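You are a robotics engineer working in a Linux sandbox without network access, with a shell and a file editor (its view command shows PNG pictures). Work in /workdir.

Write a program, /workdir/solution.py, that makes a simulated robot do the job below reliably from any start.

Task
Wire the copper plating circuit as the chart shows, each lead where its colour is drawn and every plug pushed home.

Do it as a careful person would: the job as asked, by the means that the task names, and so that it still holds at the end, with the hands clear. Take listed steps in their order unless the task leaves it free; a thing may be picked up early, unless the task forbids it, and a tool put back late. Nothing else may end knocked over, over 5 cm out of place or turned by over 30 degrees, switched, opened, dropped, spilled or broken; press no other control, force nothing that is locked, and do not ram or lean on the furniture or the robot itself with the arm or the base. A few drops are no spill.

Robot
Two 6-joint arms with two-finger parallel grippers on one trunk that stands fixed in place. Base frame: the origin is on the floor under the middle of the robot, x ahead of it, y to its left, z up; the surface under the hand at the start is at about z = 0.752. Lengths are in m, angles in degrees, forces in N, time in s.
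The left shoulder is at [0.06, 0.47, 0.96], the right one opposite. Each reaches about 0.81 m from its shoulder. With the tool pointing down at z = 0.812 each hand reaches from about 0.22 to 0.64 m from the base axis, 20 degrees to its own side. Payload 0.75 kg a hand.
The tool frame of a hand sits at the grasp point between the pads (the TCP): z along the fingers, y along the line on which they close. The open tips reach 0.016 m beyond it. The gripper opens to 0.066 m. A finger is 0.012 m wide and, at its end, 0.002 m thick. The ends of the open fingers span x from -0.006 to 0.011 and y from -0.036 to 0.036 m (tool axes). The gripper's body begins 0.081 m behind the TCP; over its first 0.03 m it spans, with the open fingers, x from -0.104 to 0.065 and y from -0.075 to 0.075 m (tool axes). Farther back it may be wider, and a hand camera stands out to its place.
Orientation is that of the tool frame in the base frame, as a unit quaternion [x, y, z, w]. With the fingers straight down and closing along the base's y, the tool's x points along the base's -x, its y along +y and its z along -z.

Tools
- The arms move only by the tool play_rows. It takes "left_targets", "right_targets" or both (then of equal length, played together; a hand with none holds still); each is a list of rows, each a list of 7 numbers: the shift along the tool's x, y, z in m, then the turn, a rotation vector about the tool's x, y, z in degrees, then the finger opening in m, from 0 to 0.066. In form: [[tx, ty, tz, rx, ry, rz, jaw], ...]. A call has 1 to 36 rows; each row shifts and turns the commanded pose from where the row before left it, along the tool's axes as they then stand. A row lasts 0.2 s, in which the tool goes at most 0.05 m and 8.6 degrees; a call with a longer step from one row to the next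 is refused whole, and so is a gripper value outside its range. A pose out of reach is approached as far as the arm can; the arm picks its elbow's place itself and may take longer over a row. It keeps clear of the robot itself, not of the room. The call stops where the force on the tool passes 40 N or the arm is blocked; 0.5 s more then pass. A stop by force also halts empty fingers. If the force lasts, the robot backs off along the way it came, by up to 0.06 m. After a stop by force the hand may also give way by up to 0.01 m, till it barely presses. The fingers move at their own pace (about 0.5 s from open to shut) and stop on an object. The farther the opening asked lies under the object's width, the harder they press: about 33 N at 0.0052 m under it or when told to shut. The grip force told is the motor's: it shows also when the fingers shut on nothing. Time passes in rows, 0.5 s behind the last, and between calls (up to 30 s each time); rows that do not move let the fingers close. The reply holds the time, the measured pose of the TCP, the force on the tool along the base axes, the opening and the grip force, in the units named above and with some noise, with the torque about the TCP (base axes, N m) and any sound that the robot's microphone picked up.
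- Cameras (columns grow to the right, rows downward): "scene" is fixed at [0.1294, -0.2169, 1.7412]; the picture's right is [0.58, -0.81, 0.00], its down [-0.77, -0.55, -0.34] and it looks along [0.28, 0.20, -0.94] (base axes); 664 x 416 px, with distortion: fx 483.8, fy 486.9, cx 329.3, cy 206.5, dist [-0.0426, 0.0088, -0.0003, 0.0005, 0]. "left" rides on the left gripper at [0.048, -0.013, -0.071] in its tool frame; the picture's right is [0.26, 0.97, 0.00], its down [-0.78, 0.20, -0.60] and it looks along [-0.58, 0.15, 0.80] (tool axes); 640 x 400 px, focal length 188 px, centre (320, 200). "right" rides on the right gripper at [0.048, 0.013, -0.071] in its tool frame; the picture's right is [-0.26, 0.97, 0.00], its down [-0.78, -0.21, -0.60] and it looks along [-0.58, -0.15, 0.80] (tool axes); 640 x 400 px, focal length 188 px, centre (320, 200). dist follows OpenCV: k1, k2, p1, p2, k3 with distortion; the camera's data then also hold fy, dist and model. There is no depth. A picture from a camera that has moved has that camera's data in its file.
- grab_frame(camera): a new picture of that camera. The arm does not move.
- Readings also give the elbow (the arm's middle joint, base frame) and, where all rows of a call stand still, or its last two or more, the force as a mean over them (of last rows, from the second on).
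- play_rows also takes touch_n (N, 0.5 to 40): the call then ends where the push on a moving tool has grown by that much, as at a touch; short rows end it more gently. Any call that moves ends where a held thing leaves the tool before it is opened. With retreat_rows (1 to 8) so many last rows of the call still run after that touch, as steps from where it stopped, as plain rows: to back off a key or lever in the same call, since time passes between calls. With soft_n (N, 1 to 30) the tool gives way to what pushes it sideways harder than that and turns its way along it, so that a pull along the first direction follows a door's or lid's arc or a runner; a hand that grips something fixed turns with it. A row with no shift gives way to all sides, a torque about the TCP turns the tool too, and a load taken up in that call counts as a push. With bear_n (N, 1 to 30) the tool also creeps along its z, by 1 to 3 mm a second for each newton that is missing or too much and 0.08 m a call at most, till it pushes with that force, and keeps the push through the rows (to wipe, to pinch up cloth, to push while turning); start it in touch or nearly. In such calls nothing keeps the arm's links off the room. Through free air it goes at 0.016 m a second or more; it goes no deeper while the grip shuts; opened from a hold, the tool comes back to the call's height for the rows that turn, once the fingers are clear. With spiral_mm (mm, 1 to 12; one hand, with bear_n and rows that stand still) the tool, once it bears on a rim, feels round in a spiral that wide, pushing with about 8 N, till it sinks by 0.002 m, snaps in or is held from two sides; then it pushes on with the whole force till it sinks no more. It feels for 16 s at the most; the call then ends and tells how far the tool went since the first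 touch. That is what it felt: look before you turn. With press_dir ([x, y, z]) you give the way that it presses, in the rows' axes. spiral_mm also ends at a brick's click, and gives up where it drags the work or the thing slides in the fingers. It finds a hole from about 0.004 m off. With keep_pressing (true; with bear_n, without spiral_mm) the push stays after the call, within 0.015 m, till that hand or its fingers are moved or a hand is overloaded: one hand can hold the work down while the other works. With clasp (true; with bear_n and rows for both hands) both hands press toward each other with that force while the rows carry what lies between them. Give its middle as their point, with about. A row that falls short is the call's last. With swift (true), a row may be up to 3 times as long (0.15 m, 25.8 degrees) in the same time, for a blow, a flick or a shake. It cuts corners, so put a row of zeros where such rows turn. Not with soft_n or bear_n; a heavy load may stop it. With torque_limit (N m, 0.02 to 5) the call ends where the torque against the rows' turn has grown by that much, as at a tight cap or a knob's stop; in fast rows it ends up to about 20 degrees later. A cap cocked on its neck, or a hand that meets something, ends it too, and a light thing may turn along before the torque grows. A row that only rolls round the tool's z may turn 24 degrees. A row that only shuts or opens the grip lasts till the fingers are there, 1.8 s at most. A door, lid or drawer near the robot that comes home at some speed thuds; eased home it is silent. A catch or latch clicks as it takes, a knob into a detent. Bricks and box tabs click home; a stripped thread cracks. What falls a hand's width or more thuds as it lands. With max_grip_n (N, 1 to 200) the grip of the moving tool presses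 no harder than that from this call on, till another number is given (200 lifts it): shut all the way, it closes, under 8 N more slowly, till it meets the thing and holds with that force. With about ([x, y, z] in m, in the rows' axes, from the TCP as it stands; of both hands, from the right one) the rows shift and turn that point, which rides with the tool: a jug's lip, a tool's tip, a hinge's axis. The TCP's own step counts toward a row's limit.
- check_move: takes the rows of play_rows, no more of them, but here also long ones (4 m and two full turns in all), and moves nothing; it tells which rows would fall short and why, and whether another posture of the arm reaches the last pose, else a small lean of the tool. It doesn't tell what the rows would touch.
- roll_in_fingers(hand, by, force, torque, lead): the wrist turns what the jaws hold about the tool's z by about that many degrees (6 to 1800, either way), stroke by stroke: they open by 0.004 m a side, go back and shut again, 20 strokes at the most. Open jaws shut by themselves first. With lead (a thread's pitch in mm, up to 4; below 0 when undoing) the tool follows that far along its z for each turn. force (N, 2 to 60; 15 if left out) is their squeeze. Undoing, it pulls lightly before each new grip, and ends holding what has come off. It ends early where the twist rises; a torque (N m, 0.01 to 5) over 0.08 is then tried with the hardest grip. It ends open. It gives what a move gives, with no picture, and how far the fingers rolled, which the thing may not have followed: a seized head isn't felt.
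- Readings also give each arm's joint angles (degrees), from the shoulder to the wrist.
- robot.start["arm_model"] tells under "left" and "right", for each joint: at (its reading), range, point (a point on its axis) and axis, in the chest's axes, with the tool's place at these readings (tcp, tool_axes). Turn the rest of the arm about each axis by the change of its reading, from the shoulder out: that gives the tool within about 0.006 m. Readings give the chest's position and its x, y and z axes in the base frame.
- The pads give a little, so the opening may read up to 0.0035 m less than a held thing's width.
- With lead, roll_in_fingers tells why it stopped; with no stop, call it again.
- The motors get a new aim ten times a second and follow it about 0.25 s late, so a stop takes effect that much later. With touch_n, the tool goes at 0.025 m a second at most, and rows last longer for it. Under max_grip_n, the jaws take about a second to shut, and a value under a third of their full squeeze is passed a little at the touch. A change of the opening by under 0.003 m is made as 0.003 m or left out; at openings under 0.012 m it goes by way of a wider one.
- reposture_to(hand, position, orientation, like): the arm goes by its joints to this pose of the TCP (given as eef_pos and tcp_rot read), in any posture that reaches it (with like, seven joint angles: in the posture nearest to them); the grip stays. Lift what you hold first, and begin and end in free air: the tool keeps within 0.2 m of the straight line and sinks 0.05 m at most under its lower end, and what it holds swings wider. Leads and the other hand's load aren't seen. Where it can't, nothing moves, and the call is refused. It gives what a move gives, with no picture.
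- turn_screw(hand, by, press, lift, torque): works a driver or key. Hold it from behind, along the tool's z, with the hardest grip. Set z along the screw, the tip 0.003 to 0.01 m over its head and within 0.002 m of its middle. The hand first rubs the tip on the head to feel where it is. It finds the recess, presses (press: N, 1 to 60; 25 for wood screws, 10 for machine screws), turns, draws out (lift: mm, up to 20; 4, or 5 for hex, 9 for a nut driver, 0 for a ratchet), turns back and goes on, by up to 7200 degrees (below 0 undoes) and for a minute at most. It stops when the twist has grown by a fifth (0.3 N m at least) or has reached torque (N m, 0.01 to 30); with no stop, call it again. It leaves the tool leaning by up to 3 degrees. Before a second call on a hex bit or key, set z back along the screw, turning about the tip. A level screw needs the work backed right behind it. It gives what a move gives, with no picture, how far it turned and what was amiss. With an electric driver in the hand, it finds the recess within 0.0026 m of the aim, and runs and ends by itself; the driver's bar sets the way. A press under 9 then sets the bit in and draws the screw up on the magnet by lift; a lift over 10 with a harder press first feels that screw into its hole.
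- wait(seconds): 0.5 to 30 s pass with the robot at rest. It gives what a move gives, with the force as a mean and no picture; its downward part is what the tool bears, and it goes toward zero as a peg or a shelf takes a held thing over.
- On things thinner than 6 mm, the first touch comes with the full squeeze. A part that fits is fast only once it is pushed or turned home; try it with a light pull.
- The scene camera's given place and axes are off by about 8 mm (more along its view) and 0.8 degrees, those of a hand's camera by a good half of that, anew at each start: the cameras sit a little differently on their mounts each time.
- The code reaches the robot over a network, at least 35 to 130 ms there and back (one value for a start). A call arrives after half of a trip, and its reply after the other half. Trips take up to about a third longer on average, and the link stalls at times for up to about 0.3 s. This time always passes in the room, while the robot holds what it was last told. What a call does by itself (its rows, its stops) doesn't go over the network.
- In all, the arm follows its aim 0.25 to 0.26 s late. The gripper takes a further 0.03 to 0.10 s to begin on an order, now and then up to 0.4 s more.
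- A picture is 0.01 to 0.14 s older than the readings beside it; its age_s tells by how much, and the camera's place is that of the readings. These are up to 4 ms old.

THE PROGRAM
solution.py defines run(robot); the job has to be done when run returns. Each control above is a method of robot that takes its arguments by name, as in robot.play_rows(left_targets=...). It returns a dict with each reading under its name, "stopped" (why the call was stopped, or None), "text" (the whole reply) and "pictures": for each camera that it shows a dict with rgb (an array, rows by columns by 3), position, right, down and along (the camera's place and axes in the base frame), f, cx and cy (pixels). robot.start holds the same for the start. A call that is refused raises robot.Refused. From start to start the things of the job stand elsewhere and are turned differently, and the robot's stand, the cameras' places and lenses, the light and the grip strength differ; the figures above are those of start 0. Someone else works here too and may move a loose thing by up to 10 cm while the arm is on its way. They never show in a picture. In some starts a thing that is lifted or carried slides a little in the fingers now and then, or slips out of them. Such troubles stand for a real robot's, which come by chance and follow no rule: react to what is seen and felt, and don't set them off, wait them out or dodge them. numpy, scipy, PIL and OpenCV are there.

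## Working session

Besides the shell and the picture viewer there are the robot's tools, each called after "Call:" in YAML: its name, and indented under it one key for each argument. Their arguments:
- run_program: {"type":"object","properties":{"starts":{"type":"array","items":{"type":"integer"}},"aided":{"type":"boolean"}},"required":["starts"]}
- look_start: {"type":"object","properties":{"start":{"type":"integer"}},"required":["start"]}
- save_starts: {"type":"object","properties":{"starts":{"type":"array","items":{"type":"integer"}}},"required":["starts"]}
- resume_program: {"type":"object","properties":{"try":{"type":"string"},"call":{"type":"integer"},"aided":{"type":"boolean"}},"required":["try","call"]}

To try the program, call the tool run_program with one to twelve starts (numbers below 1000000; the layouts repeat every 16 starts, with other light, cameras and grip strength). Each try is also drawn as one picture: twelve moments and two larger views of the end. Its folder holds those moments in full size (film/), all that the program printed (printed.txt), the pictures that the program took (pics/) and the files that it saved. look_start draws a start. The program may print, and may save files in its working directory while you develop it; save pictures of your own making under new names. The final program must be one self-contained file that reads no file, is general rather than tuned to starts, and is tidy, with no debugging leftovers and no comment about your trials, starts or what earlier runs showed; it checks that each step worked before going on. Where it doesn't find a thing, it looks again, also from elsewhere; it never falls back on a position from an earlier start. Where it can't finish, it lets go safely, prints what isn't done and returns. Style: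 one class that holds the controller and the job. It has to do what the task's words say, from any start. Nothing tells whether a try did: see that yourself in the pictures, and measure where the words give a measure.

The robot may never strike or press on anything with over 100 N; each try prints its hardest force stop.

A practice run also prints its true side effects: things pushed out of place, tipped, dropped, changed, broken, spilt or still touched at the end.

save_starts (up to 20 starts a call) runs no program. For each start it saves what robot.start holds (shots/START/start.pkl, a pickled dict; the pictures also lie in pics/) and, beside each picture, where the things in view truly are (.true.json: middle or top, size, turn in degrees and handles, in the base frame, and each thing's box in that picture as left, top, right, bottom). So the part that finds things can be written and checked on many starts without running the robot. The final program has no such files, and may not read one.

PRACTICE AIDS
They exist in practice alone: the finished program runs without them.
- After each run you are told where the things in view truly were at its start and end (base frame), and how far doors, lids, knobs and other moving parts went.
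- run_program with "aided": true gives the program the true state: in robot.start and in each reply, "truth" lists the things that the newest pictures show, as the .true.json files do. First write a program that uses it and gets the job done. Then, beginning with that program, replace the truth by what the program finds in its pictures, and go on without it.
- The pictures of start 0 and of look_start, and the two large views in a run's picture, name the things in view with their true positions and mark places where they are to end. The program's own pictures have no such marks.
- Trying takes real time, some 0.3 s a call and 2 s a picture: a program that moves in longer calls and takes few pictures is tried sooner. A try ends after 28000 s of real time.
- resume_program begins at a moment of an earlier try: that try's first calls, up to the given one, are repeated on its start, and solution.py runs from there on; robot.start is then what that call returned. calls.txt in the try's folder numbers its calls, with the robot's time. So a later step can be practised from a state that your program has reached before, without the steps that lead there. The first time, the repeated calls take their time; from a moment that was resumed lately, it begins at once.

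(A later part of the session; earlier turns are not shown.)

```bash
cd /workdir; cat dev/src/e_job.py
```

```text
# ---------------------------------------------------------------- the robot and the job

BOARD_GUESS = np.array([0.44, 0.0, 0.74])
# Spread of the unknowns of an arm: the board's pose, then each joint's offset and its change with the joint's angle.
MODEL_SPREAD = np.r_[0.03, 0.035, 0.008, 0.012, 0.012, 0.04, [2.5] * 6, [0.012] * 6]
VIEW_SPREAD = np.array([1.5 * MM] * 3 + [0.005] * 3)
# By how much friction keeps each joint behind its command when it goes up and when it goes down.
LAG_RISING = np.array([-0.15, -0.7, -0.4, -0.2, -0.15, -0.2])
LAG_FALLING = np.array([0.15, 1.8, 0.4, 0.2, 0.25, 0.2])
# What a degree of each joint counts against a small move: joints with a long lever and much friction are spared.
RELUCTANCE = np.array([30, 0.3, 3, 0.3, 0.3, 0.3]) * MM
# Degrees by which each joint gives per newton metre.
COMPLIANCE = np.array([0.2, 0.25, 0.2, 0.55, 0.33, 0.6])
TRAVEL_HEIGHT, HANGING_HEIGHT, MOST_FORCE = 0.2, 0.52, 37
# By how much a socket seems farther from the camera than it is, beside a held plug of each colour.
FAR_SIGHT = dict(red=1.3 * MM, yellow=1.0 * MM, blue=1.5 * MM, black=0.5 * MM)
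# From where the left hand looks for plugs, and mirrored the right one: x, y, z and the tool's pitch.
LOOKOUTS = ((-0.02, 0.26, 0.17, -20), (0.03, 0.3, 0.17, -5), (-0.1, 0.34, 0.15, -20), (-0.04, 0.08, 0.22, -10),
            (0.06, 0.1, 0.22, 0), (-0.13, 0.1, 0.2, -15))


class Wiring:
    def __init__(self, robot):
        self.robot, self.reading = robot, robot.start
        self.arms = [SimpleNamespace(hand=hand, command=self.read_tool(hand), jaw=WIDE, mount=nominal_mount(hand),
                                     board=pose(np.eye(3), BOARD_GUESS), errors=np.zeros(18), covariance=np.eye(18),
                                     held=None, survey=None) for hand in SIDE]
        self.leads = [SimpleNamespace(colour=colour, sockets=sockets, seen=None, misses=[], troubles=0, astray=False,
                                      stopover=None) for colour, sockets in CHART.items()]
        self.standing, self.home, self.stuck = set(), set(), set()
        self.pushes = dict.fromkeys(SOCKETS, 0)
        self.failures = (RuntimeError, ValueError, IndexError, cv2.error, robot.Refused)

    # ---- where the arms truly are

    def read_tool(self, hand):
        return pose(Rotation.from_quat(self.reading[hand + '_tcp_rot']).as_matrix(), self.reading[hand + '_eef_pos'])

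    def joints(self, arm):
        return inverse(arm.hand, self.read_tool(arm.hand))

    def width(self, arm):
        return self.reading[arm.hand + '_gripper_width']

    @staticmethod
    def calibration(arm, q, errors):
        """The board's pose in the base frame, and what has to be added to the joint readings q."""
        errors, s = errors * MODEL_SPREAD, SIDE[arm.hand]
        return arm.board @ twist(errors[:6]), errors[6:12] + errors[12:] * (q - [-45 * s, 25, 90, 0, 70, -45 * s])

    def tool_at(self, arm, q, errors=None):
        board, offsets = self.calibration(arm, q, arm.errors if errors is None else errors)
        return inv(board) @ forward(arm.hand, q + offsets)

    def tool(self, arm):
        return self.tool_at(arm, self.joints(arm))

    def joints_for(self, arm, tool):
        q = inverse(arm.hand, self.calibration(arm, np.zeros(6), arm.errors)[0] @ tool)
        return q - self.calibration(arm, q, arm.errors)[1]

    def predict_camera(self, arm):
        """The camera's pose by the arm's model, its slopes over the model's unknowns, and its covariance."""
        q = self.joints(arm)
        camera = self.tool_at(arm, q) @ arm.mount
        slopes = np.stack([untwist(inv(camera) @ self.tool_at(arm, q, arm.errors + step) @ arm.mount) * 1e3
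                           for step in np.eye(18) * 1e-3], 1)
        return camera, slopes, slopes @ arm.covariance @ slopes.T + np.diag(VIEW_SPREAD ** 2)

    def place_view(self, arm, view, learn=True):
        """Gives a view its camera pose; where it shows the board, the arm's model learns from it."""
        view.camera, slopes, covariance = self.predict_camera(arm)
        fit = view.fit = fit_board(view, view.camera, np.linalg.cholesky(covariance))
        view.anchored = (fit is not None and fit.surprise < 30
                         and fit.quality > 0.24 + 0.02 * min(fit.surprise, 6) - 0.05 * view.glare)
        if view.anchored:
            view.camera = view.camera @ twist(fit.twist)
            if learn:
                gain = arm.covariance @ slopes.T @ inv(covariance)
                arm.errors = arm.errors + gain @ fit.twist
                arm.covariance = arm.covariance - gain @ (covariance - fit.covariance) @ gain.T
        view.light = table_colour(view)
        return view

    def look(self, arm):
        view = make_view(self.robot.grab_frame(camera=arm.hand)['pictures'][arm.hand])
        mask_fingers(view, arm.mount, self.width(arm))
        return self.place_view(arm, view)

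    def find_board(self, arm, picture):
        """Finds the camera's mount and the board in a picture, with nothing known of them; tells whether it did."""
        view = make_view(picture)
        arm.mount, _, quality = fit_mount(view, arm.hand, self.width(arm))
        mask_fingers(view, arm.mount, self.width(arm))
        scores = {}
        for y in np.arange(-0.24, 0.17, 0.08):
            arm.board = pose(np.eye(3), BOARD_GUESS + [0, y, 0])
            if self.place_view(arm, view, learn=False).anchored and view.fit.quality > 0.35:
                scores[y] = view.fit.score
        arm.board = pose(np.eye(3), BOARD_GUESS + [0, max(scores, key=scores.get, default=0), 0])
        self.note('board', arm.hand, quality, scores)
        return bool(scores) and quality > 0.45 and self.place_view(arm, view).anchored

    # ---- moving

    def play(self, arm, commands, **options):
        """Sends the arm through commanded poses in the base frame."""
        for first in range(0, len(commands), 36):
            part = [arm.command, *commands[first:first + 36]]
            steps = [untwist(inv(before) @ after) for before, after in zip(part, part[1:])]
            rows = [[*map(float, step[:3]), *map(float, np.degrees(step[3:])), float(arm.jaw)] for step in steps]
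            self.reading = self.robot.play_rows(**{arm.hand + '_targets': rows}, **options)
            arm.command = part[-1]
            if arm.held and 'snap' in self.reading['text']:
                self.home.add(min(arm.held.lead.sockets, key=lambda name: norm(SOCKETS[name] - self.tip(arm))))
            if why := self.hindrance(arm):
                self.start_afresh(arm)
                raise RuntimeError(f'the {arm.hand} arm was stopped: {why}')

    def hindrance(self, arm):
        """Why the last move fell short or should not go on, or None."""
        if 'out of reach' in self.reading['text']:
            return 'out of reach'
        if norm(self.reading[arm.hand + '_ft_force']) > MOST_FORCE:
            return 'it met something'
        return self.reading['stopped']

    def start_afresh(self, arm):
        """Makes the commanded pose the measured one; the robot shifts its command when it is stopped or strained."""
        arm.command, reading = self.read_tool(arm.hand), self.reading
        if 'commanded pose is now the measured one' not in reading['text']:
            self.reading = self.robot.reposture_to(
                hand=arm.hand, position=reading[arm.hand + '_eef_pos'], orientation=reading[arm.hand + '_tcp_rot'],
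                like=reading[arm.hand + '_joint angles'])

    def play_joints(self, arm, path, rest=0):
        commands = [arm.command]
        for q in path:
            last, step = commands[-1], untwist(inv(commands[-1]) @ forward(arm.hand, q))
            count = int(max(norm(step[:3]) / 0.045, np.degrees(norm(step[3:])) / 8.2)) + 1
            commands += [last @ twist(step * (i + 1) / count) for i in range(count)]
        self.play(arm, commands[1:] + commands[-1:] * rest)

    def move(self, arm, *tools, speed=0.16, rest=0):
        """Moves the true tool through poses along straight lines, leading each joint by its friction."""
        q = self.joints(arm)
        here, path = self.tool_at(arm, q), [q]
        for tool in tools:
            start, end = path[-1], self.joints_for(arm, tool)
            count = int(max(norm(tool[:3, 3] - here[:3, 3]) / (0.2 * speed), np.abs(end - start).max() / 5.5)) + 1
            for share in (np.arange(count) + 1) / count:
                turned = self.tool_at(arm, start + (end - start) * share)[:3, :3]
                path.append(self.joints_for(arm, pose(turned, here[:3, 3] + (tool[:3, 3] - here[:3, 3]) * share)))
            here = tool
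        lag, led = np.clip(q - inverse(arm.hand, arm.command), LAG_RISING - 0.4, LAG_FALLING + 0.4), []
        for before, after in zip(path, path[1:]):
            change = after - before
            full = np.where(change > 0, np.minimum(lag, LAG_RISING), np.maximum(lag, LAG_FALLING))
            lag = lag + (full - lag) * np.minimum(np.abs(change) / 0.25, 1)
            led.append(after - lag)
        self.play_joints(arm, led, rest)

    def settle(self, arm, tool, tolerance, tries=3):
        for _ in range(tries):
            if norm((self.tool(arm) - tool)[:2, 3]) > tolerance:
                self.move(arm, tool, rest=1)

    def relax(self, arm):
        """Takes the load off the hand where it stands."""
        self.play_joints(arm, [self.joints(arm) - (LAG_RISING + LAG_FALLING) / 2], rest=1)

    def set_jaw(self, arm, width, force=200):
        arm.jaw = width
        self.play(arm, [arm.command] * 4, max_grip_n=force)

    def travel(self, arm, goal, height=TRAVEL_HEIGHT):
        """Swings the arm by its joints to a pose, climbing steeply to a safe height in between."""
        start, first, last = self.tool(arm), self.joints(arm), self.joints_for(arm, goal)
        count = int(np.abs(last - first).max() / 5) + 2
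        tools = []
        for share in np.arange(1, count) / count:
            q = first + (last - first) * share
            here = self.tool_at(arm, q)[:3, 3]
            floor = min(height, *(end[2, 3] + 2 * norm(here[:2] - end[:2, 3]) for end in (start, goal)))
            while self.tool_at(arm, q)[2, 3] < floor:
                q[1] -= 0.3
            tools.append(self.tool_at(arm, q))
        self.move(arm, *tools, goal, rest=1)

    def park(self, arm):
        goal = pose(pointing(0, 0), [-0.1, 0.36 * SIDE[arm.hand], 0.28])
        if norm(self.tool(arm)[:3, 3] - goal[:3, 3]) > 0.02:
            self.travel(arm, goal)

    def take_turn(self, arm):
        for other in self.arms:
            if other is not arm:
                self.park(other)

    # ---- planning

    def comfort(self, arm, tool, jaw, push=0, but=None):
        """How well a pose, the way down to it and a push from there suit an arm: below zero if they do not."""
        margin = min(joint_margin(self.joints_for(arm, shifted(tool, z * UP))) for z in (0, 0.06)) - 2 - 5 * push
        if margin < 0:
            return margin
        points = hand_points(arm.hand, jaw)
        room = clearance(apply(tool, points), self.standing - {but}) - 4 * MM
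        trunk = (apply(forward(arm.hand, self.joints_for(arm, tool)), points)[:, ::2] - TRUNK).max(1).min()
        low, *others = sorted(np.minimum([margin / 12, room / (8 * MM), (trunk - 0.008 - 0.01 * push) / 0.025], 1))
        return low if low < 0 else low + 0.15 * sum(others)

    def plan_pick(self, arm, plug):
        """The cost of the best lean with which the arm can take a lying plug, and that lean; or None."""
        return next((pick for pick in LEANS if self.comfort(arm, grasp(plug.frame, *pick[1]), PICK_JAW) >= 0), None)

    def plan_socket(self, arm, grip, name, near=None):
        """The best heading of the hand for a plug in a socket, within 15 degrees of `near` if given; or None."""
        scores = {yaw: self.comfort(arm, upright_frame(SOCKETS[name], yaw) @ inv(grip), RELEASE_JAW, 1, name)
                  for yaw in range(-70, 71, 5) if near is None or abs(yaw - near) <= 15}
        fitting = [yaw for yaw in scores if scores[yaw] >= 0]
        return max(fitting, key=lambda yaw: scores[yaw] - abs(yaw) / 200, default=None)

    def reaches(self, arm, name, angle=BEST_ANGLE + 3):
        return self.plan_socket(arm, grip_frame(angle), name) is not None

    @staticmethod
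    def distance(arm, name):
        return norm(apply(arm.board, SOCKETS[name]) - shoulder(arm.hand))

    def plan_rest(self, arm, near):
        """A bare spot on the table near a place, from which the held plug can be taken with the best grip."""
        side, taken = SIDE[arm.hand], arm.held.lead.seen
        spots = np.mgrid[-0.16:0.041:0.02, 0.21:0.371:0.02, -20:51:10].reshape(3, -1).T * [1, side, side]
        frames = [plug_frame(np.array([x, y, RADIUS]), turn('z', yaw) @ [-1, 0, 0]) for x, y, yaw in spots]
        cost = (norm(spots[:, :2] - near[:2], axis=1) + 1.2 * MM * np.abs(spots[:, 2] - 10 * side)
                + 2 * clutter(arm.survey, plug_mask(arm.survey, taken), frames, (-55, 20), 24))
        for height, frame in ((height, frames[i]) for height in (0, 0.03) for i in np.argsort(cost)):
            if (self.comfort(arm, grasp(frame, BEST_ANGLE), CLOSE_JAW) > 0.6
                    and self.comfort(arm, shifted(frame, height * UP) @ inv(arm.held.frame), PICK_JAW) >= 0):
                return shifted(frame, height * UP)
        raise RuntimeError('there is no place to lay the plug down')

    @staticmethod
    def plan_landing(arm):
        """A bare place beside the board for the plug at the other end of the held lead."""
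        side = SIDE[arm.hand]
        spots = np.mgrid[-0.11:0.011:0.01, 0.22:0.341:0.01, :1].reshape(3, -1).T * [1, side, 0]
        covered = clutter(arm.survey, lead_mask(arm.survey, arm.held.lead.colour),
                          [plug_frame(spot, np.array([-1.0, 0, 0])) for spot in spots], (-60, 30), 32)
        return spots[(norm(spots - [-0.07, 0.25 * side, 0], axis=1) + 1.5 * covered).argmin()]

    def easy_pose(self, arm, place):
        """The steepest tool pose at a place high up that leaves the joints some room."""
        side = SIDE[arm.hand]
        tools = [pose(pointing(-yaw * side, pitch), place) for pitch in range(30, 81, 5) for yaw in (10, 25, 40)]
        return max(tools, key=lambda tool: min(joint_margin(self.joints_for(arm, tool)), 15))

    # ---- finding and picking up

    def look_out(self, arm, x, y, z, pitch):
        self.take_turn(arm)
        arm.jaw, tool = WIDE, pose(pointing(0, pitch), [x, y * SIDE[arm.hand], z])
        while self.joints_for(arm, tool)[2] < JOINT_LOW[2] + 15:
            tool = shifted(tool, [-0.01, 0.01 * SIDE[arm.hand], 0])
        self.travel(arm, tool)
        view = self.look(arm)
        if y > 0.2:
            arm.survey = view
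        return view

    def find_plug(self, lead, names):
        """Finds the handiest loose plug of a lead; gives an arm that can take it to one of these sockets, or None.
< truncated lines 275-455 >
... MM:
            self.rock(arm, name, -1, top - 8 * MM)
        self.move(arm, shifted(self.tool(arm), (top + 0.035 - self.tip(arm)[2]) * UP), speed=0.04, rest=1)
        if self.tip(arm)[2] < top:
            raise RuntimeError(f'the plug did not come out of {name}')
        self.measure_grip(arm)
        self.vacate(name)
        arm.held.socket = None
        return arm

    # ---- plugging in

    def tip(self, arm):
        return apply(self.tool(arm) @ arm.held.frame, [PIN, 0, 0])

    @staticmethod
    def over(arm, tip, yaw):
        """The tool pose that holds the plug upright with its tip at a point."""
        return upright_frame(tip + PIN * UP, yaw) @ inv(arm.held.frame)

    def guide_tip(self, arm, goal):
        """Makes a small move of the tip, mostly from the wrist, where friction spoils it least."""
        q, point = self.joints(arm), apply(arm.held.frame, [PIN, 0, 0])
        here, *others = (self.tool_at(arm, q + step) for step in np.r_[np.zeros((1, 6)), np.eye(6) * 0.01])
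        slopes = 100 * np.array([np.r_[apply(tool - here, point), 0.05 * untwist(tool @ inv(here))[3:]]
                                 for tool in others]).T
        change = np.linalg.pinv(np.r_[slopes, np.diag(RELUCTANCE)])[:, :3] @ (goal - self.tip(arm))
        self.move(arm, self.tool_at(arm, q + change), speed=0.01)

    def bear_down(self, arm, line, stride, sunk, tilt=(0, 0, 0), way=1):
        """One step of a push (way 1) or pull (way -1) along the vertical through a tool pose; gives how far it went.

        The command follows the hand by what it went in the step before and spends the rest of the stride on force.
        With a tilt, a rotation vector, the plug is also rocked about its pin.
        """
        q, tool, point = self.joints(arm), self.tool(arm), apply(arm.held.frame, [PIN, 0, 0])
        level = shifted(line, (tool[2, 3] - line[2, 3]) * UP)
        pivot = pose(np.eye(3), apply(level, point) + 5 * MM * UP)
        level = pivot @ twist(np.r_[0, 0, 0, tilt]) @ inv(pivot) @ level
        aligned = self.joints_for(arm, level)
        sink = (self.joints_for(arm, shifted(level, -MM * UP)) - aligned) / MM
        lever = np.array([apply(forward(arm.hand, q + step) - forward(arm.hand, q), point)[2]
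                          for step in np.eye(6) * 0.01]) * 100
        bend = -COMPLIANCE * lever / (COMPLIANCE @ lever ** 2)
        self.play_joints(arm, [inverse(arm.hand, arm.command) + way * (sink * sunk + bend * (stride - sunk))
                               + (0.8 if np.any(tilt) else 0.5) * (aligned - q)])
        self.note('press', self.tip(arm) - min(SOCKETS.values(), key=lambda p: norm(p - self.tip(arm))), np.degrees(untwist(self.tool(arm) @ inv(line))[3:]))
        return np.clip(way * (tool[2, 3] - self.tool(arm)[2, 3]), 0, 5 * MM)

    def load(self, arm):
        return self.reading[arm.hand + '_ft_force'][2]

    def press(self, arm, line, floor, force):
        """Pushes the plug straight down till its tip is at the floor or it rests with that force."""
        sunk = 0
        for _ in range(15):
            sunk = self.bear_down(arm, line, 3.5 * MM, sunk)
            if self.tip(arm)[2] < floor or (self.load(arm) > force and sunk < 0.5 * MM):
                return

    def rock(self, arm, name, way, level):
        """Works the plug down (way 1) or up its socket to a level or till it snaps in, rocking it where it binds."""
        line, sunk, rocks = self.tool(arm), 0, 0
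        while rocks < 18 and way * (self.tip(arm)[2] - level) > 0 and name not in self.home:
            force, binding = (min(15 + rocks, 25), 11) if way > 0 else (11, 5)
            tilt = sway(line, rocks, min(1.4 + 0.12 * rocks, 3) if way > 0 else 2.5)
            stride = np.clip(force - way * self.load(arm), -2, 4) * 1.5 * MM
            sunk = self.bear_down(arm, line, stride + sunk / 2, sunk, tilt, way)
            rocks += rocks > 0 or way * self.load(arm) > binding

    def sight_hole(self, arm, socket):
        """The place for the tip at which the last look at the held plug puts the hole."""
        view = arm.held.scene
        eye, tip = view.camera[:3, 3], apply(view.camera @ inv(arm.mount) @ arm.held.frame, [PIN, 0, 0])
        hole = eye + unit(find_rings(view, socket) - eye) * (norm(socket - eye) - FAR_SIGHT[arm.held.lead.colour])
        self.note('sighted', False, self.tip(arm) + hole - tip - socket)
        return np.r_[(self.tip(arm) + hole - tip)[:2], socket[2]]

    def peck(self, arm, aim, yaw):
        """Sets the tip down at a place, presses lightly and rocks it; tells whether it sank into a hole."""
        self.move(arm, *(self.over(arm, aim + height * MM * UP, yaw) for height in (10, 7)), speed=0.03)
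        for height in (3.5, 0.3):
            self.guide_tip(arm, aim + height * MM * UP)
        self.note('peck', aim - min(SOCKETS.values(), key=lambda p: norm(p - aim)), self.tip(arm) - aim)
        floor = aim[2] - 4.5 * MM
        self.press(arm, self.tool(arm), floor, 7.5)
        line, sunk = self.tool(arm), 0
        for rocks in range(1, 9):
            if self.tip(arm)[2] > floor and (rocks < 5 or sunk > 0.4 * MM):
                stride = np.clip(10 - self.load(arm), -2, 3) * MM
                sunk = self.bear_down(arm, line, stride + sunk, sunk, sway(line, rocks, 1.4))
        self.note('pecked', self.tip(arm) - min(SOCKETS.values(), key=lambda p: norm(p - aim)))
        return self.tip(arm)[2] <= floor

    def find_hole(self, arm, socket, yaw):
        """Sets the tip down, each time where the hole is most likely to be; tells whether it sank in."""
        along = unit((self.tip(arm) - (self.tool(arm) @ arm.mount)[:3, 3]) * [1, 1, 0])
        sightings, misses = [], []
        for _ in range(5):
            sightings.append(self.sight_hole(arm, socket))
            if misses:
                self.move(arm, shifted(self.tool(arm), 14 * MM * UP), speed=0.05, rest=1)
            if self.peck(arm, likeliest_spot(np.median(sightings[-3:], 0), along, misses), yaw):
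                return True
            arm.held.views = []
            if self.measure_grip(arm):
                sightings, misses = [], []
            misses.append(self.tip(arm))
        return False

    def come_down(self, arm, name, beyond):
        """Brings the held plug close over a socket, coming down that far beyond it; gives the hand's heading."""
        arm.held.views, yaw = [], None
        for ahead, height in ((beyond, 45 * MM), (beyond, 24 * MM), (0, 12 * MM)):
            before, yaw = yaw, self.plan_socket(arm, arm.held.frame, name, yaw)
            if yaw is None:
                raise RuntimeError(f'the grip on the plug does not suit {name}')
            above = self.over(arm, SOCKETS[name] + height * UP, yaw)
            tool = shifted(above, turn('z', yaw) @ [ahead, 0, 0])
            tool = tool if self.comfort(arm, tool, HELD_WIDTH) >= 0 else above
            self.travel(arm, tool, TRAVEL_HEIGHT if before is None else 0)
            self.measure_grip(arm)
        return yaw

    def stand_in(self, arm, name):
        """Carries the held plug to a socket and gets its pin into the hole, coming in sideways to sweep off a cord."""
        for _ in range(3):
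            yaw = self.come_down(arm, name, (0, 0.03, -0.035, 0.03)[self.pushes[name] % 4])
            for beyond in (0.03, -0.035, 0):
                if arm.held.snagged:
                    self.move(arm, shifted(self.tool(arm), 0.09 * UP))
                    yaw = self.come_down(arm, name, beyond)
            if self.find_hole(arm, SOCKETS[name], yaw):
                arm.held.socket = name
                self.standing.add(name)
                return
            self.move(arm, shifted(self.tool(arm), 0.045 * UP), speed=0.06)
        raise RuntimeError(f'the pin did not find the hole of {name}')

    def let_go(self, arm):
        """Leaves the plug where it is and draws the hand back."""
        self.relax(arm)
        self.set_jaw(arm, RELEASE_JAW)
        arm.held, tool = None, self.tool(arm)
        self.move(arm, shifted(tool, -0.035 * tool[:3, 2] + 0.01 * UP), speed=0.08, rest=1)

    def push_in(self, arm, name, fully=True):
        """Pushes the plug down its socket, lets go and looks whether it is home.

        A plug that stays proud after it has snapped in, or after several pushes, is stuck on something such as a cord.
        """
        colour, depth = arm.held.lead.colour, 2 * PIN if fully and is_firm(arm.held.frame) else 7 * MM
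        self.rock(arm, name, 1, SOCKETS[name][2] - depth)
        self.let_go(arm)
        plug = fit_standing(self.look(arm), colour, SOCKETS[name])
        self.note('standing', name in self.home, plug)
        self.pushes[name] += depth > PIN
        pushed = name in self.home or self.pushes[name] > 1
        if plug.sure and plug.gap < 1.5 * MM:
            self.home.add(name)
        elif plug.sure and plug.gap > 2.7 * MM and pushed and self.pushes[name] < 4:
            self.home.discard(name)
            self.stuck.add(name)

    # ---- the job

    def fetch(self, lead, empty):
        """Gets hold of a plug for an empty socket. A plug that cannot be got is fished out by the lead's other end."""
        placed = [name for name in lead.sockets if name in self.standing]
        arm = None if placed and lead.troubles >= 3 else self.find_plug(lead, empty)
        if arm:
            lead.misses.append(lead.seen.place)
            self.pick_up(arm, lead)
            lead.misses.pop()
        elif placed:
            lead.troubles, lead.astray = 0, True
            arm = self.unplug(lead, placed + empty)
        else:
            lead.misses = []
            raise RuntimeError('no plug was found within reach')
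        return arm

    def next_step(self, lead):
        """Gets one of a lead's plugs a step nearer to home.

        The first plug goes to the socket that is farther from its arm. Where that is too far, it stops over in the
        nearer one, and the other arm takes it on from there.
        """
        empty = [name for name in lead.sockets if name not in self.standing]
        loose = [name for name in lead.sockets if name in self.standing - self.home]
        if lead.stopover in loose and empty and lead.troubles < 2:
            arm, name = self.unplug(lead, loose + empty), empty[0]
            lead.stopover = None
        elif loose and loose[0] in self.stuck:
            self.stuck.remove(loose[0])
            arm, name = self.unplug(lead, loose[:1]), loose[0]
            self.move(arm, shifted(self.tool(arm), 0.07 * UP))
        elif loose:
            return self.push_in(self.regrip(lead, loose[:1], (40, 47, 54)), loose[0])
        else:
            arm = self.fetch(lead, empty)
            empty = sorted(set(lead.sockets) - self.standing, key=lambda name: -self.distance(arm, name))
            name = self.suit_grip(arm, [name for name in empty if self.reaches(arm, name)])
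            others = [other.colour for other in self.leads if other is not lead and not set(other.sockets) <= self.home]
            if len(empty) == 2 and (lead.astray or touching(arm.survey, lead.colour, others) > 45):
                self.hang_out(arm)
            lead.stopover = name if name != empty[0] else None
        self.stand_in(arm, name)
        self.push_in(arm, name, fully=name != lead.stopover)

    def put_back(self, arm):
        if arm.held and not self.holds(arm):
            arm.held.lead.astray = True
        elif arm.held and not arm.held.socket:
            self.move(arm, shifted(self.tool(arm), 0.03 * UP), speed=0.05)
            self.lower(arm, shifted(self.plan_rest(arm, arm.held.lead.seen.place), 2 * MM * UP))

    def draw_back(self, arm):
        if arm.jaw < RELEASE_JAW:
            self.let_go(arm)
        if self.tool(arm)[2, 3] < 0.12:
            self.move(arm, shifted(self.tool(arm), 0.04 * UP), speed=0.08, rest=1)
            self.start_afresh(arm)

    def attempt(self, step, subject, name):
        """Takes a step; tells whether it worked, and prints why if it did not."""
        try:
            step(subject)
            return True
        except self.failures as trouble:
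            print(f'{name}: {trouble}')
            return False

    def wire_lead(self, lead):
        """Works on a lead till it is done or troublesome. After a trouble, a carried plug goes back onto the table."""
        failures = 0
        for _ in range(9):
            if set(lead.sockets) <= self.home or failures > 3:
                return
            if self.attempt(self.next_step, lead, f'{lead.colour} lead'):
                lead.troubles = 0
            else:
                lead.troubles, failures = lead.troubles + 1, failures + 1
                for arm in self.arms:
                    for step in (self.put_back, self.draw_back):
                        self.attempt(step, arm, f'{arm.hand} arm')

    def get_bearings(self, arm):
        picture = self.robot.start['pictures'][arm.hand]
        for x, y in ((-0.1, 0.05), (-0.1, -0.1), (-0.02, 0.15), (-0.15, 0.1), (-0.02, -0.05)):
            if self.find_board(arm, picture):
                return
            self.take_turn(arm)
            self.travel(arm, pose(pointing(0, 0), [x, y * SIDE[arm.hand], 0.28]))
            picture = self.robot.grab_frame(camera=arm.hand)['pictures'][arm.hand]
        raise RuntimeError('the board was not found')

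    def survey(self, arm):
        view = self.look_out(arm, *LOOKOUTS[0])
        for lead in self.leads:
            lead.seen = next(iter(find_plugs(view, lead.colour)), lead.seen)

    def inspect(self, arm):
        """Looks over the board; a plug that does not seem to be home loses that mark."""
        self.take_turn(arm)
        arm.jaw = WIDE
        self.travel(arm, pose(pointing(0, 30), [-0.15, 0.08 * SIDE[arm.hand], 0.18]), 0.25)
        view = self.look(arm)
        for lead in self.leads:
            for name in set(lead.sockets) & self.home:
                plug = fit_standing(view, lead.colour, SOCKETS[name])
                self.note('inspect', name, plug)
                if view.anchored and plug.shown > 0.95 and (plug.quality < 0.2 or (plug.sure and plug.gap > 4.5 * MM)):
                    self.home.discard(name)

    def start(self):
        return all(self.attempt(step, arm, f'{arm.hand} arm') for step in (self.get_bearings, self.survey)
                   for arm in self.arms[::-1])

    def wire(self):
        for _ in range(4 if self.start() else 0):
            for lead in self.leads:
                self.wire_lead(lead)
            for arm in self.arms[::-1]:
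                self.attempt(self.inspect, arm, f'{arm.hand} arm')
            if self.home == set(SOCKETS):
                break
        for arm in self.arms:
            self.attempt(self.park, arm, f'{arm.hand} arm')
        missing = [name for name in SOCKETS if name not in self.home]
        print('Not done, no plug is home in: ' + ', '.join(missing) if missing else 'All eight plugs are home.')
```

```bash
cd /workdir; sed -n 272,460p dev/src/e_job.py
```

```text
    def find_plug(self, lead, names):
        """Finds the handiest loose plug of a lead; gives an arm that can take it to one of these sockets, or None.

        The lead counts as astray unless its other plug is seen to lie well clear of the board.
        """
        arms = sorted(self.arms, key=lambda arm: -SIDE[arm.hand] * lead.seen.place[1] if lead.seen else 0)
        takers = [arm for arm in arms if any(self.reaches(arm, name) for name in names)]
        for arm, lookout in [(arm, lookout) for arm in arms for lookout in LOOKOUTS]:
            view, choices = self.look_out(arm, *lookout), []
            plugs = find_plugs(view, lead.colour)
            for plug in plugs:
                misses = sum(norm(plug.place - place) < 0.02 for place in lead.misses)
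                crowd = clutter(view, plug_mask(view, plug), [plug.frame], (-30, 0), 16)[0]
                self.note('seen', plug, misses, '%.2f' % crowd)
                cost = 400 * crowd + 40 * misses + 200 * abs(plug.place[1])
                choices += [(cost + pick[0] + 100 * (taker is not arm), taker, plug)
                            for taker in takers if misses < 2 and (pick := self.plan_pick(taker, plug))]
            if choices:
                _, taker, lead.seen = min(choices, key=lambda choice: choice[0])
                lead.astray |= all(plug is lead.seen or abs(plug.place[1]) < 0.225 for plug in plugs)
                return taker
        return None

    def sight(self, arm, colour, frame):
        """The lying plug that is at this frame or has moved a little along its cord, or None."""
        view = self.look(arm)
        plugs = [fit_lying(view, colour, frame[:3, 3], frame[:3, 0]), *find_plugs(view, colour)]
        self.note('hover', *plugs)
        moves = [norm(apply(inv(frame), plug.place) * [0.5, 1, 1]) for plug in plugs]
        scores = [(plug.likeness + plug.quality - 20 * move, plug) for plug, move in zip(plugs, moves)
                  if plug.sure and move < 0.018 and plug.axis @ frame[:3, 0] > 0.7]
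        return max(scores, key=lambda score: score[0])[1] if scores else None

    def pick_up(self, arm, lead):
        plug, arm.jaw = lead.seen, PICK_JAW
        self.take_turn(arm)
        for height in (0.07, 0.025):
            _, lean = self.plan_pick(arm, plug) or (None, None)
            if lean is None:
                raise RuntimeError('there is no room to take the plug')
            self.note('lean', lean)
            self.travel(arm, shifted(grasp(plug.frame, *lean), height * UP), 0.12)
            plug = self.sight(arm, lead.colour, plug.frame)
            if plug is None:
                raise RuntimeError('the plug is not where it was')
        arm.jaw, tool = CLOSE_JAW, grasp(plug.frame, *lean)
        self.move(arm, shifted(tool, 14 * MM * UP), speed=0.05, rest=2)
        self.settle(arm, shifted(tool, 14 * MM * UP), 2 * MM)
        self.move(arm, shifted(tool, 6 * MM * UP), speed=0.05, rest=1)
        self.move(arm, tool, speed=0.05, rest=1)
        self.take(arm, lead, plug.frame, *lean)

    def take(self, arm, lead, frame, *lean):
        """Grips and lifts the plug that lies between the fingers, following it first if its cord has shifted it."""
        plug = self.sight(arm, lead.colour, frame)
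        if plug and norm(plug.place - frame[:3, 3]) > 4 * MM:
            frame = plug.frame
            if self.comfort(arm, grasp(frame, *lean), CLOSE_JAW) > -0.3:
                self.move(arm, grasp(frame, *lean), speed=0.05, rest=1)
        self.grip(arm, lead, frame)
        self.move(arm, shifted(self.tool(arm), 0.06 * UP), rest=1)
        self.measure_grip(arm)

    def holds(self, arm):
        return abs(self.width(arm) - HELD_WIDTH) < MM

    def grip(self, arm, lead, frame):
        """Shuts the fingers on a plug, which they centre and line up."""
        frame = inv(self.tool(arm)) @ frame
        self.note('aside', frame[1, 3:])
        self.set_jaw(arm, 0)
        if not self.holds(arm):
            raise RuntimeError('the fingers did not get the plug')
        frame = plug_frame(frame[:3, 3] * [1, 0, 1], unit(frame[:3, 0] * [1, 0, 1]), SIDEWAYS)
        arm.held = SimpleNamespace(lead=lead, frame=frame, views=[], socket=None)
        self.note('expected', arm.held)

    def measure_grip(self, arm):
        """Looks where the plug sits in the fingers; tells whether it has slid."""
        if not self.holds(arm):
            raise RuntimeError('the plug has slipped out')
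        held, colour, scene = arm.held, arm.held.lead.colour, self.look(arm)
        view = SimpleNamespace(**{**vars(scene), 'camera': arm.mount, 'free': np.ones_like(scene.free)})
        mask_fingers(view, arm.mount, self.width(arm), margin=0)
        held.views.append(view)
        kept = fit_held(held.views, colour, held.frame)
        fresh = max((fit_held([view], colour, frame) for frame in slid_frames(view, colour, held.frame)),
                    key=lambda plug: plug.quality)
        shift = norm(project(view, arm.mount, fresh.place) - project(view, arm.mount, kept.place))
        slid = shift > 1.6 and fresh.quality > kept.quality + (0.08 if held.views[1:] else 0.04)
        plug, held.views = (fresh, [view]) if slid else (kept, held.views)
        held.frame, held.scene = plug_frame(plug.place, plug.axis, SIDEWAYS), scene
        self.note('', setattr(held, 'quality', plug.quality))
        near = [lead.colour for lead in self.leads if lead is held.lead or self.standing & set(lead.sockets)]
        held.snagged = cord_at_pin(scene, scene.camera @ inv(arm.mount) @ held.frame, near, self.standing)
        self.note('held', held, 'SLID' if slid else '', '%.2f %.2f' % (kept.quality, fresh.quality), 'CORD' * held.snagged)
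        if plug.quality < 0.25:
            raise RuntimeError('the plug is not to be seen in the fingers')
        return slid

    def lower(self, arm, frame):
        """Brings the held plug down onto the table."""
        tool = frame @ inv(arm.held.frame)
        self.travel(arm, shifted(tool, 0.05 * UP), 0.07 if self.tool(arm)[2, 3] < 0.1 else TRAVEL_HEIGHT)
        self.move(arm, tool, speed=0.06, rest=1)

    def mend_grip(self, arm, near):
        """Lays the plug down near a place, leans the hand with the fingers just clear of it, and takes it again.

        Gives a place for another try, farther the way that the cord has pushed or pulled the plug.
        """
        lead, frame = arm.held.lead, self.plan_rest(arm, near)
        self.lower(arm, frame)
        arm.held = None
        self.set_jaw(arm, CLOSE_JAW - 2 * MM)
        self.move(arm, grasp(frame, BEST_ANGLE), rest=1)
        self.take(arm, lead, frame, BEST_ANGLE)
        return frame[:3, 3] - 5 * frame[:3, 0] * (apply(inv(arm.held.frame), GRIP_POINT)[0] + GRIP_BACK)

    def suit_grip(self, arm, names):
        """Mends the grip till it suits the first of these sockets, else another one; gives that socket."""
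        near = arm.held.lead.seen.place
        for mends in range(4):
            if mends:
                near = self.mend_grip(arm, near)
            frame = arm.held.frame
            grips = [frame] if mends else [frame, pivoted(frame, 3)]
            for name in names if mends else names[:1]:
                if (grip_angle(frame) < MOST_ANGLE + 2 * mends and is_firm(frame, min(1 + mends, 2) * MM)
                        and all(self.plan_socket(arm, grip, name) is not None for grip in grips)):
                    return name
        raise RuntimeError('no grip on the plug suits its socket')

    def hang_out(self, arm):
        """Lifts the held plug till its lead hangs clear of all else, and lays the other plug beside the board."""
        side, spot = SIDE[arm.hand], self.plan_landing(arm)
        self.note('landing', spot)
        x, y, _ = self.tool(arm)[:3, 3]
        way_up = [x / 2, (y + 0.26 * side) / 2, 0.27], [0.03, 0.26 * side, 0.4], [0.01, 0.26 * side, HANGING_HEIGHT]
        self.move(arm, *(self.easy_pose(arm, place) for place in way_up), rest=2)
        spot = spot - 0.05 * unit(self.easy_pose(arm, spot + HANGING_HEIGHT * UP)[:3, 2] * [1, 1, 0])
        self.move(arm, self.easy_pose(arm, spot + HANGING_HEIGHT * UP), speed=0.08, rest=8)
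        self.move(arm, *(self.easy_pose(arm, spot + [ahead, 0, z])
                         for ahead, z in ((0, 0.45), (0.02, 0.4), (0.08, 0.34), (0.13, 0.27))), speed=0.08)
        arm.held.lead.astray, arm.held.lead.misses = False, []

    def regrip(self, lead, names, angles):
        """Takes hold of the plug that stands in the first of these sockets, with an arm that reaches them all."""
        arms = sorted(self.arms, key=lambda arm: sum(self.distance(arm, name) for name in names))
        for arm, angle in [(arm, angle) for angle in angles for arm in arms]:
            if all(self.reaches(arm, name, angle) for name in names):
                break
        else:
            raise RuntimeError('no arm reaches ' + ' and '.join(names))
        self.take_turn(arm)
        name, grip = names[0], grip_frame(angle)
        arm.jaw, yaw = PICK_JAW, self.plan_socket(arm, grip, name)
        tool = upright_frame(SOCKETS[name] + 8 * MM * UP, yaw) @ inv(grip)
        for back, up in ((0.04, 0.04), (0.03, 0.005)):
            self.travel(arm, shifted(tool, up * UP - back * tool[:3, 2]))
            plug = fit_standing(self.look(arm), lead.colour, SOCKETS[name])
            self.note('standing', plug)
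        if not plug.sure:
            self.vacate(name)
            lead.astray = True
            raise RuntimeError(f'the plug is no longer in {name}')
        tool = upright_frame(plug.place, yaw) @ inv(grip)
        self.move(arm, tool, speed=0.05, rest=1)
        self.settle(arm, tool, 1.5 * MM)
        self.grip(arm, lead, plug.frame)
        arm.held.socket = name
        return arm

    def vacate(self, name):
        self.standing.discard(name)
        self.home.discard(name)

    def unplug(self, lead, names):
        """Draws the plug out of the first of these sockets, with an arm that reaches them all."""
        arm = self.regrip(lead, names, (52, 45))
        name, top = names[0], SOCKETS[names[0]][2]
        self.home.discard(name)
        if self.tip(arm)[2] < top - 11 * MM:
            self.rock(arm, name, -1, top - 8 * MM)
        self.move(arm, shifted(self.tool(arm), (top + 0.035 - self.tip(arm)[2]) * UP), speed=0.04, rest=1)
        if self.tip(arm)[2] < top:
            raise RuntimeError(f'the plug did not come out of {name}')
        self.measure_grip(arm)
```

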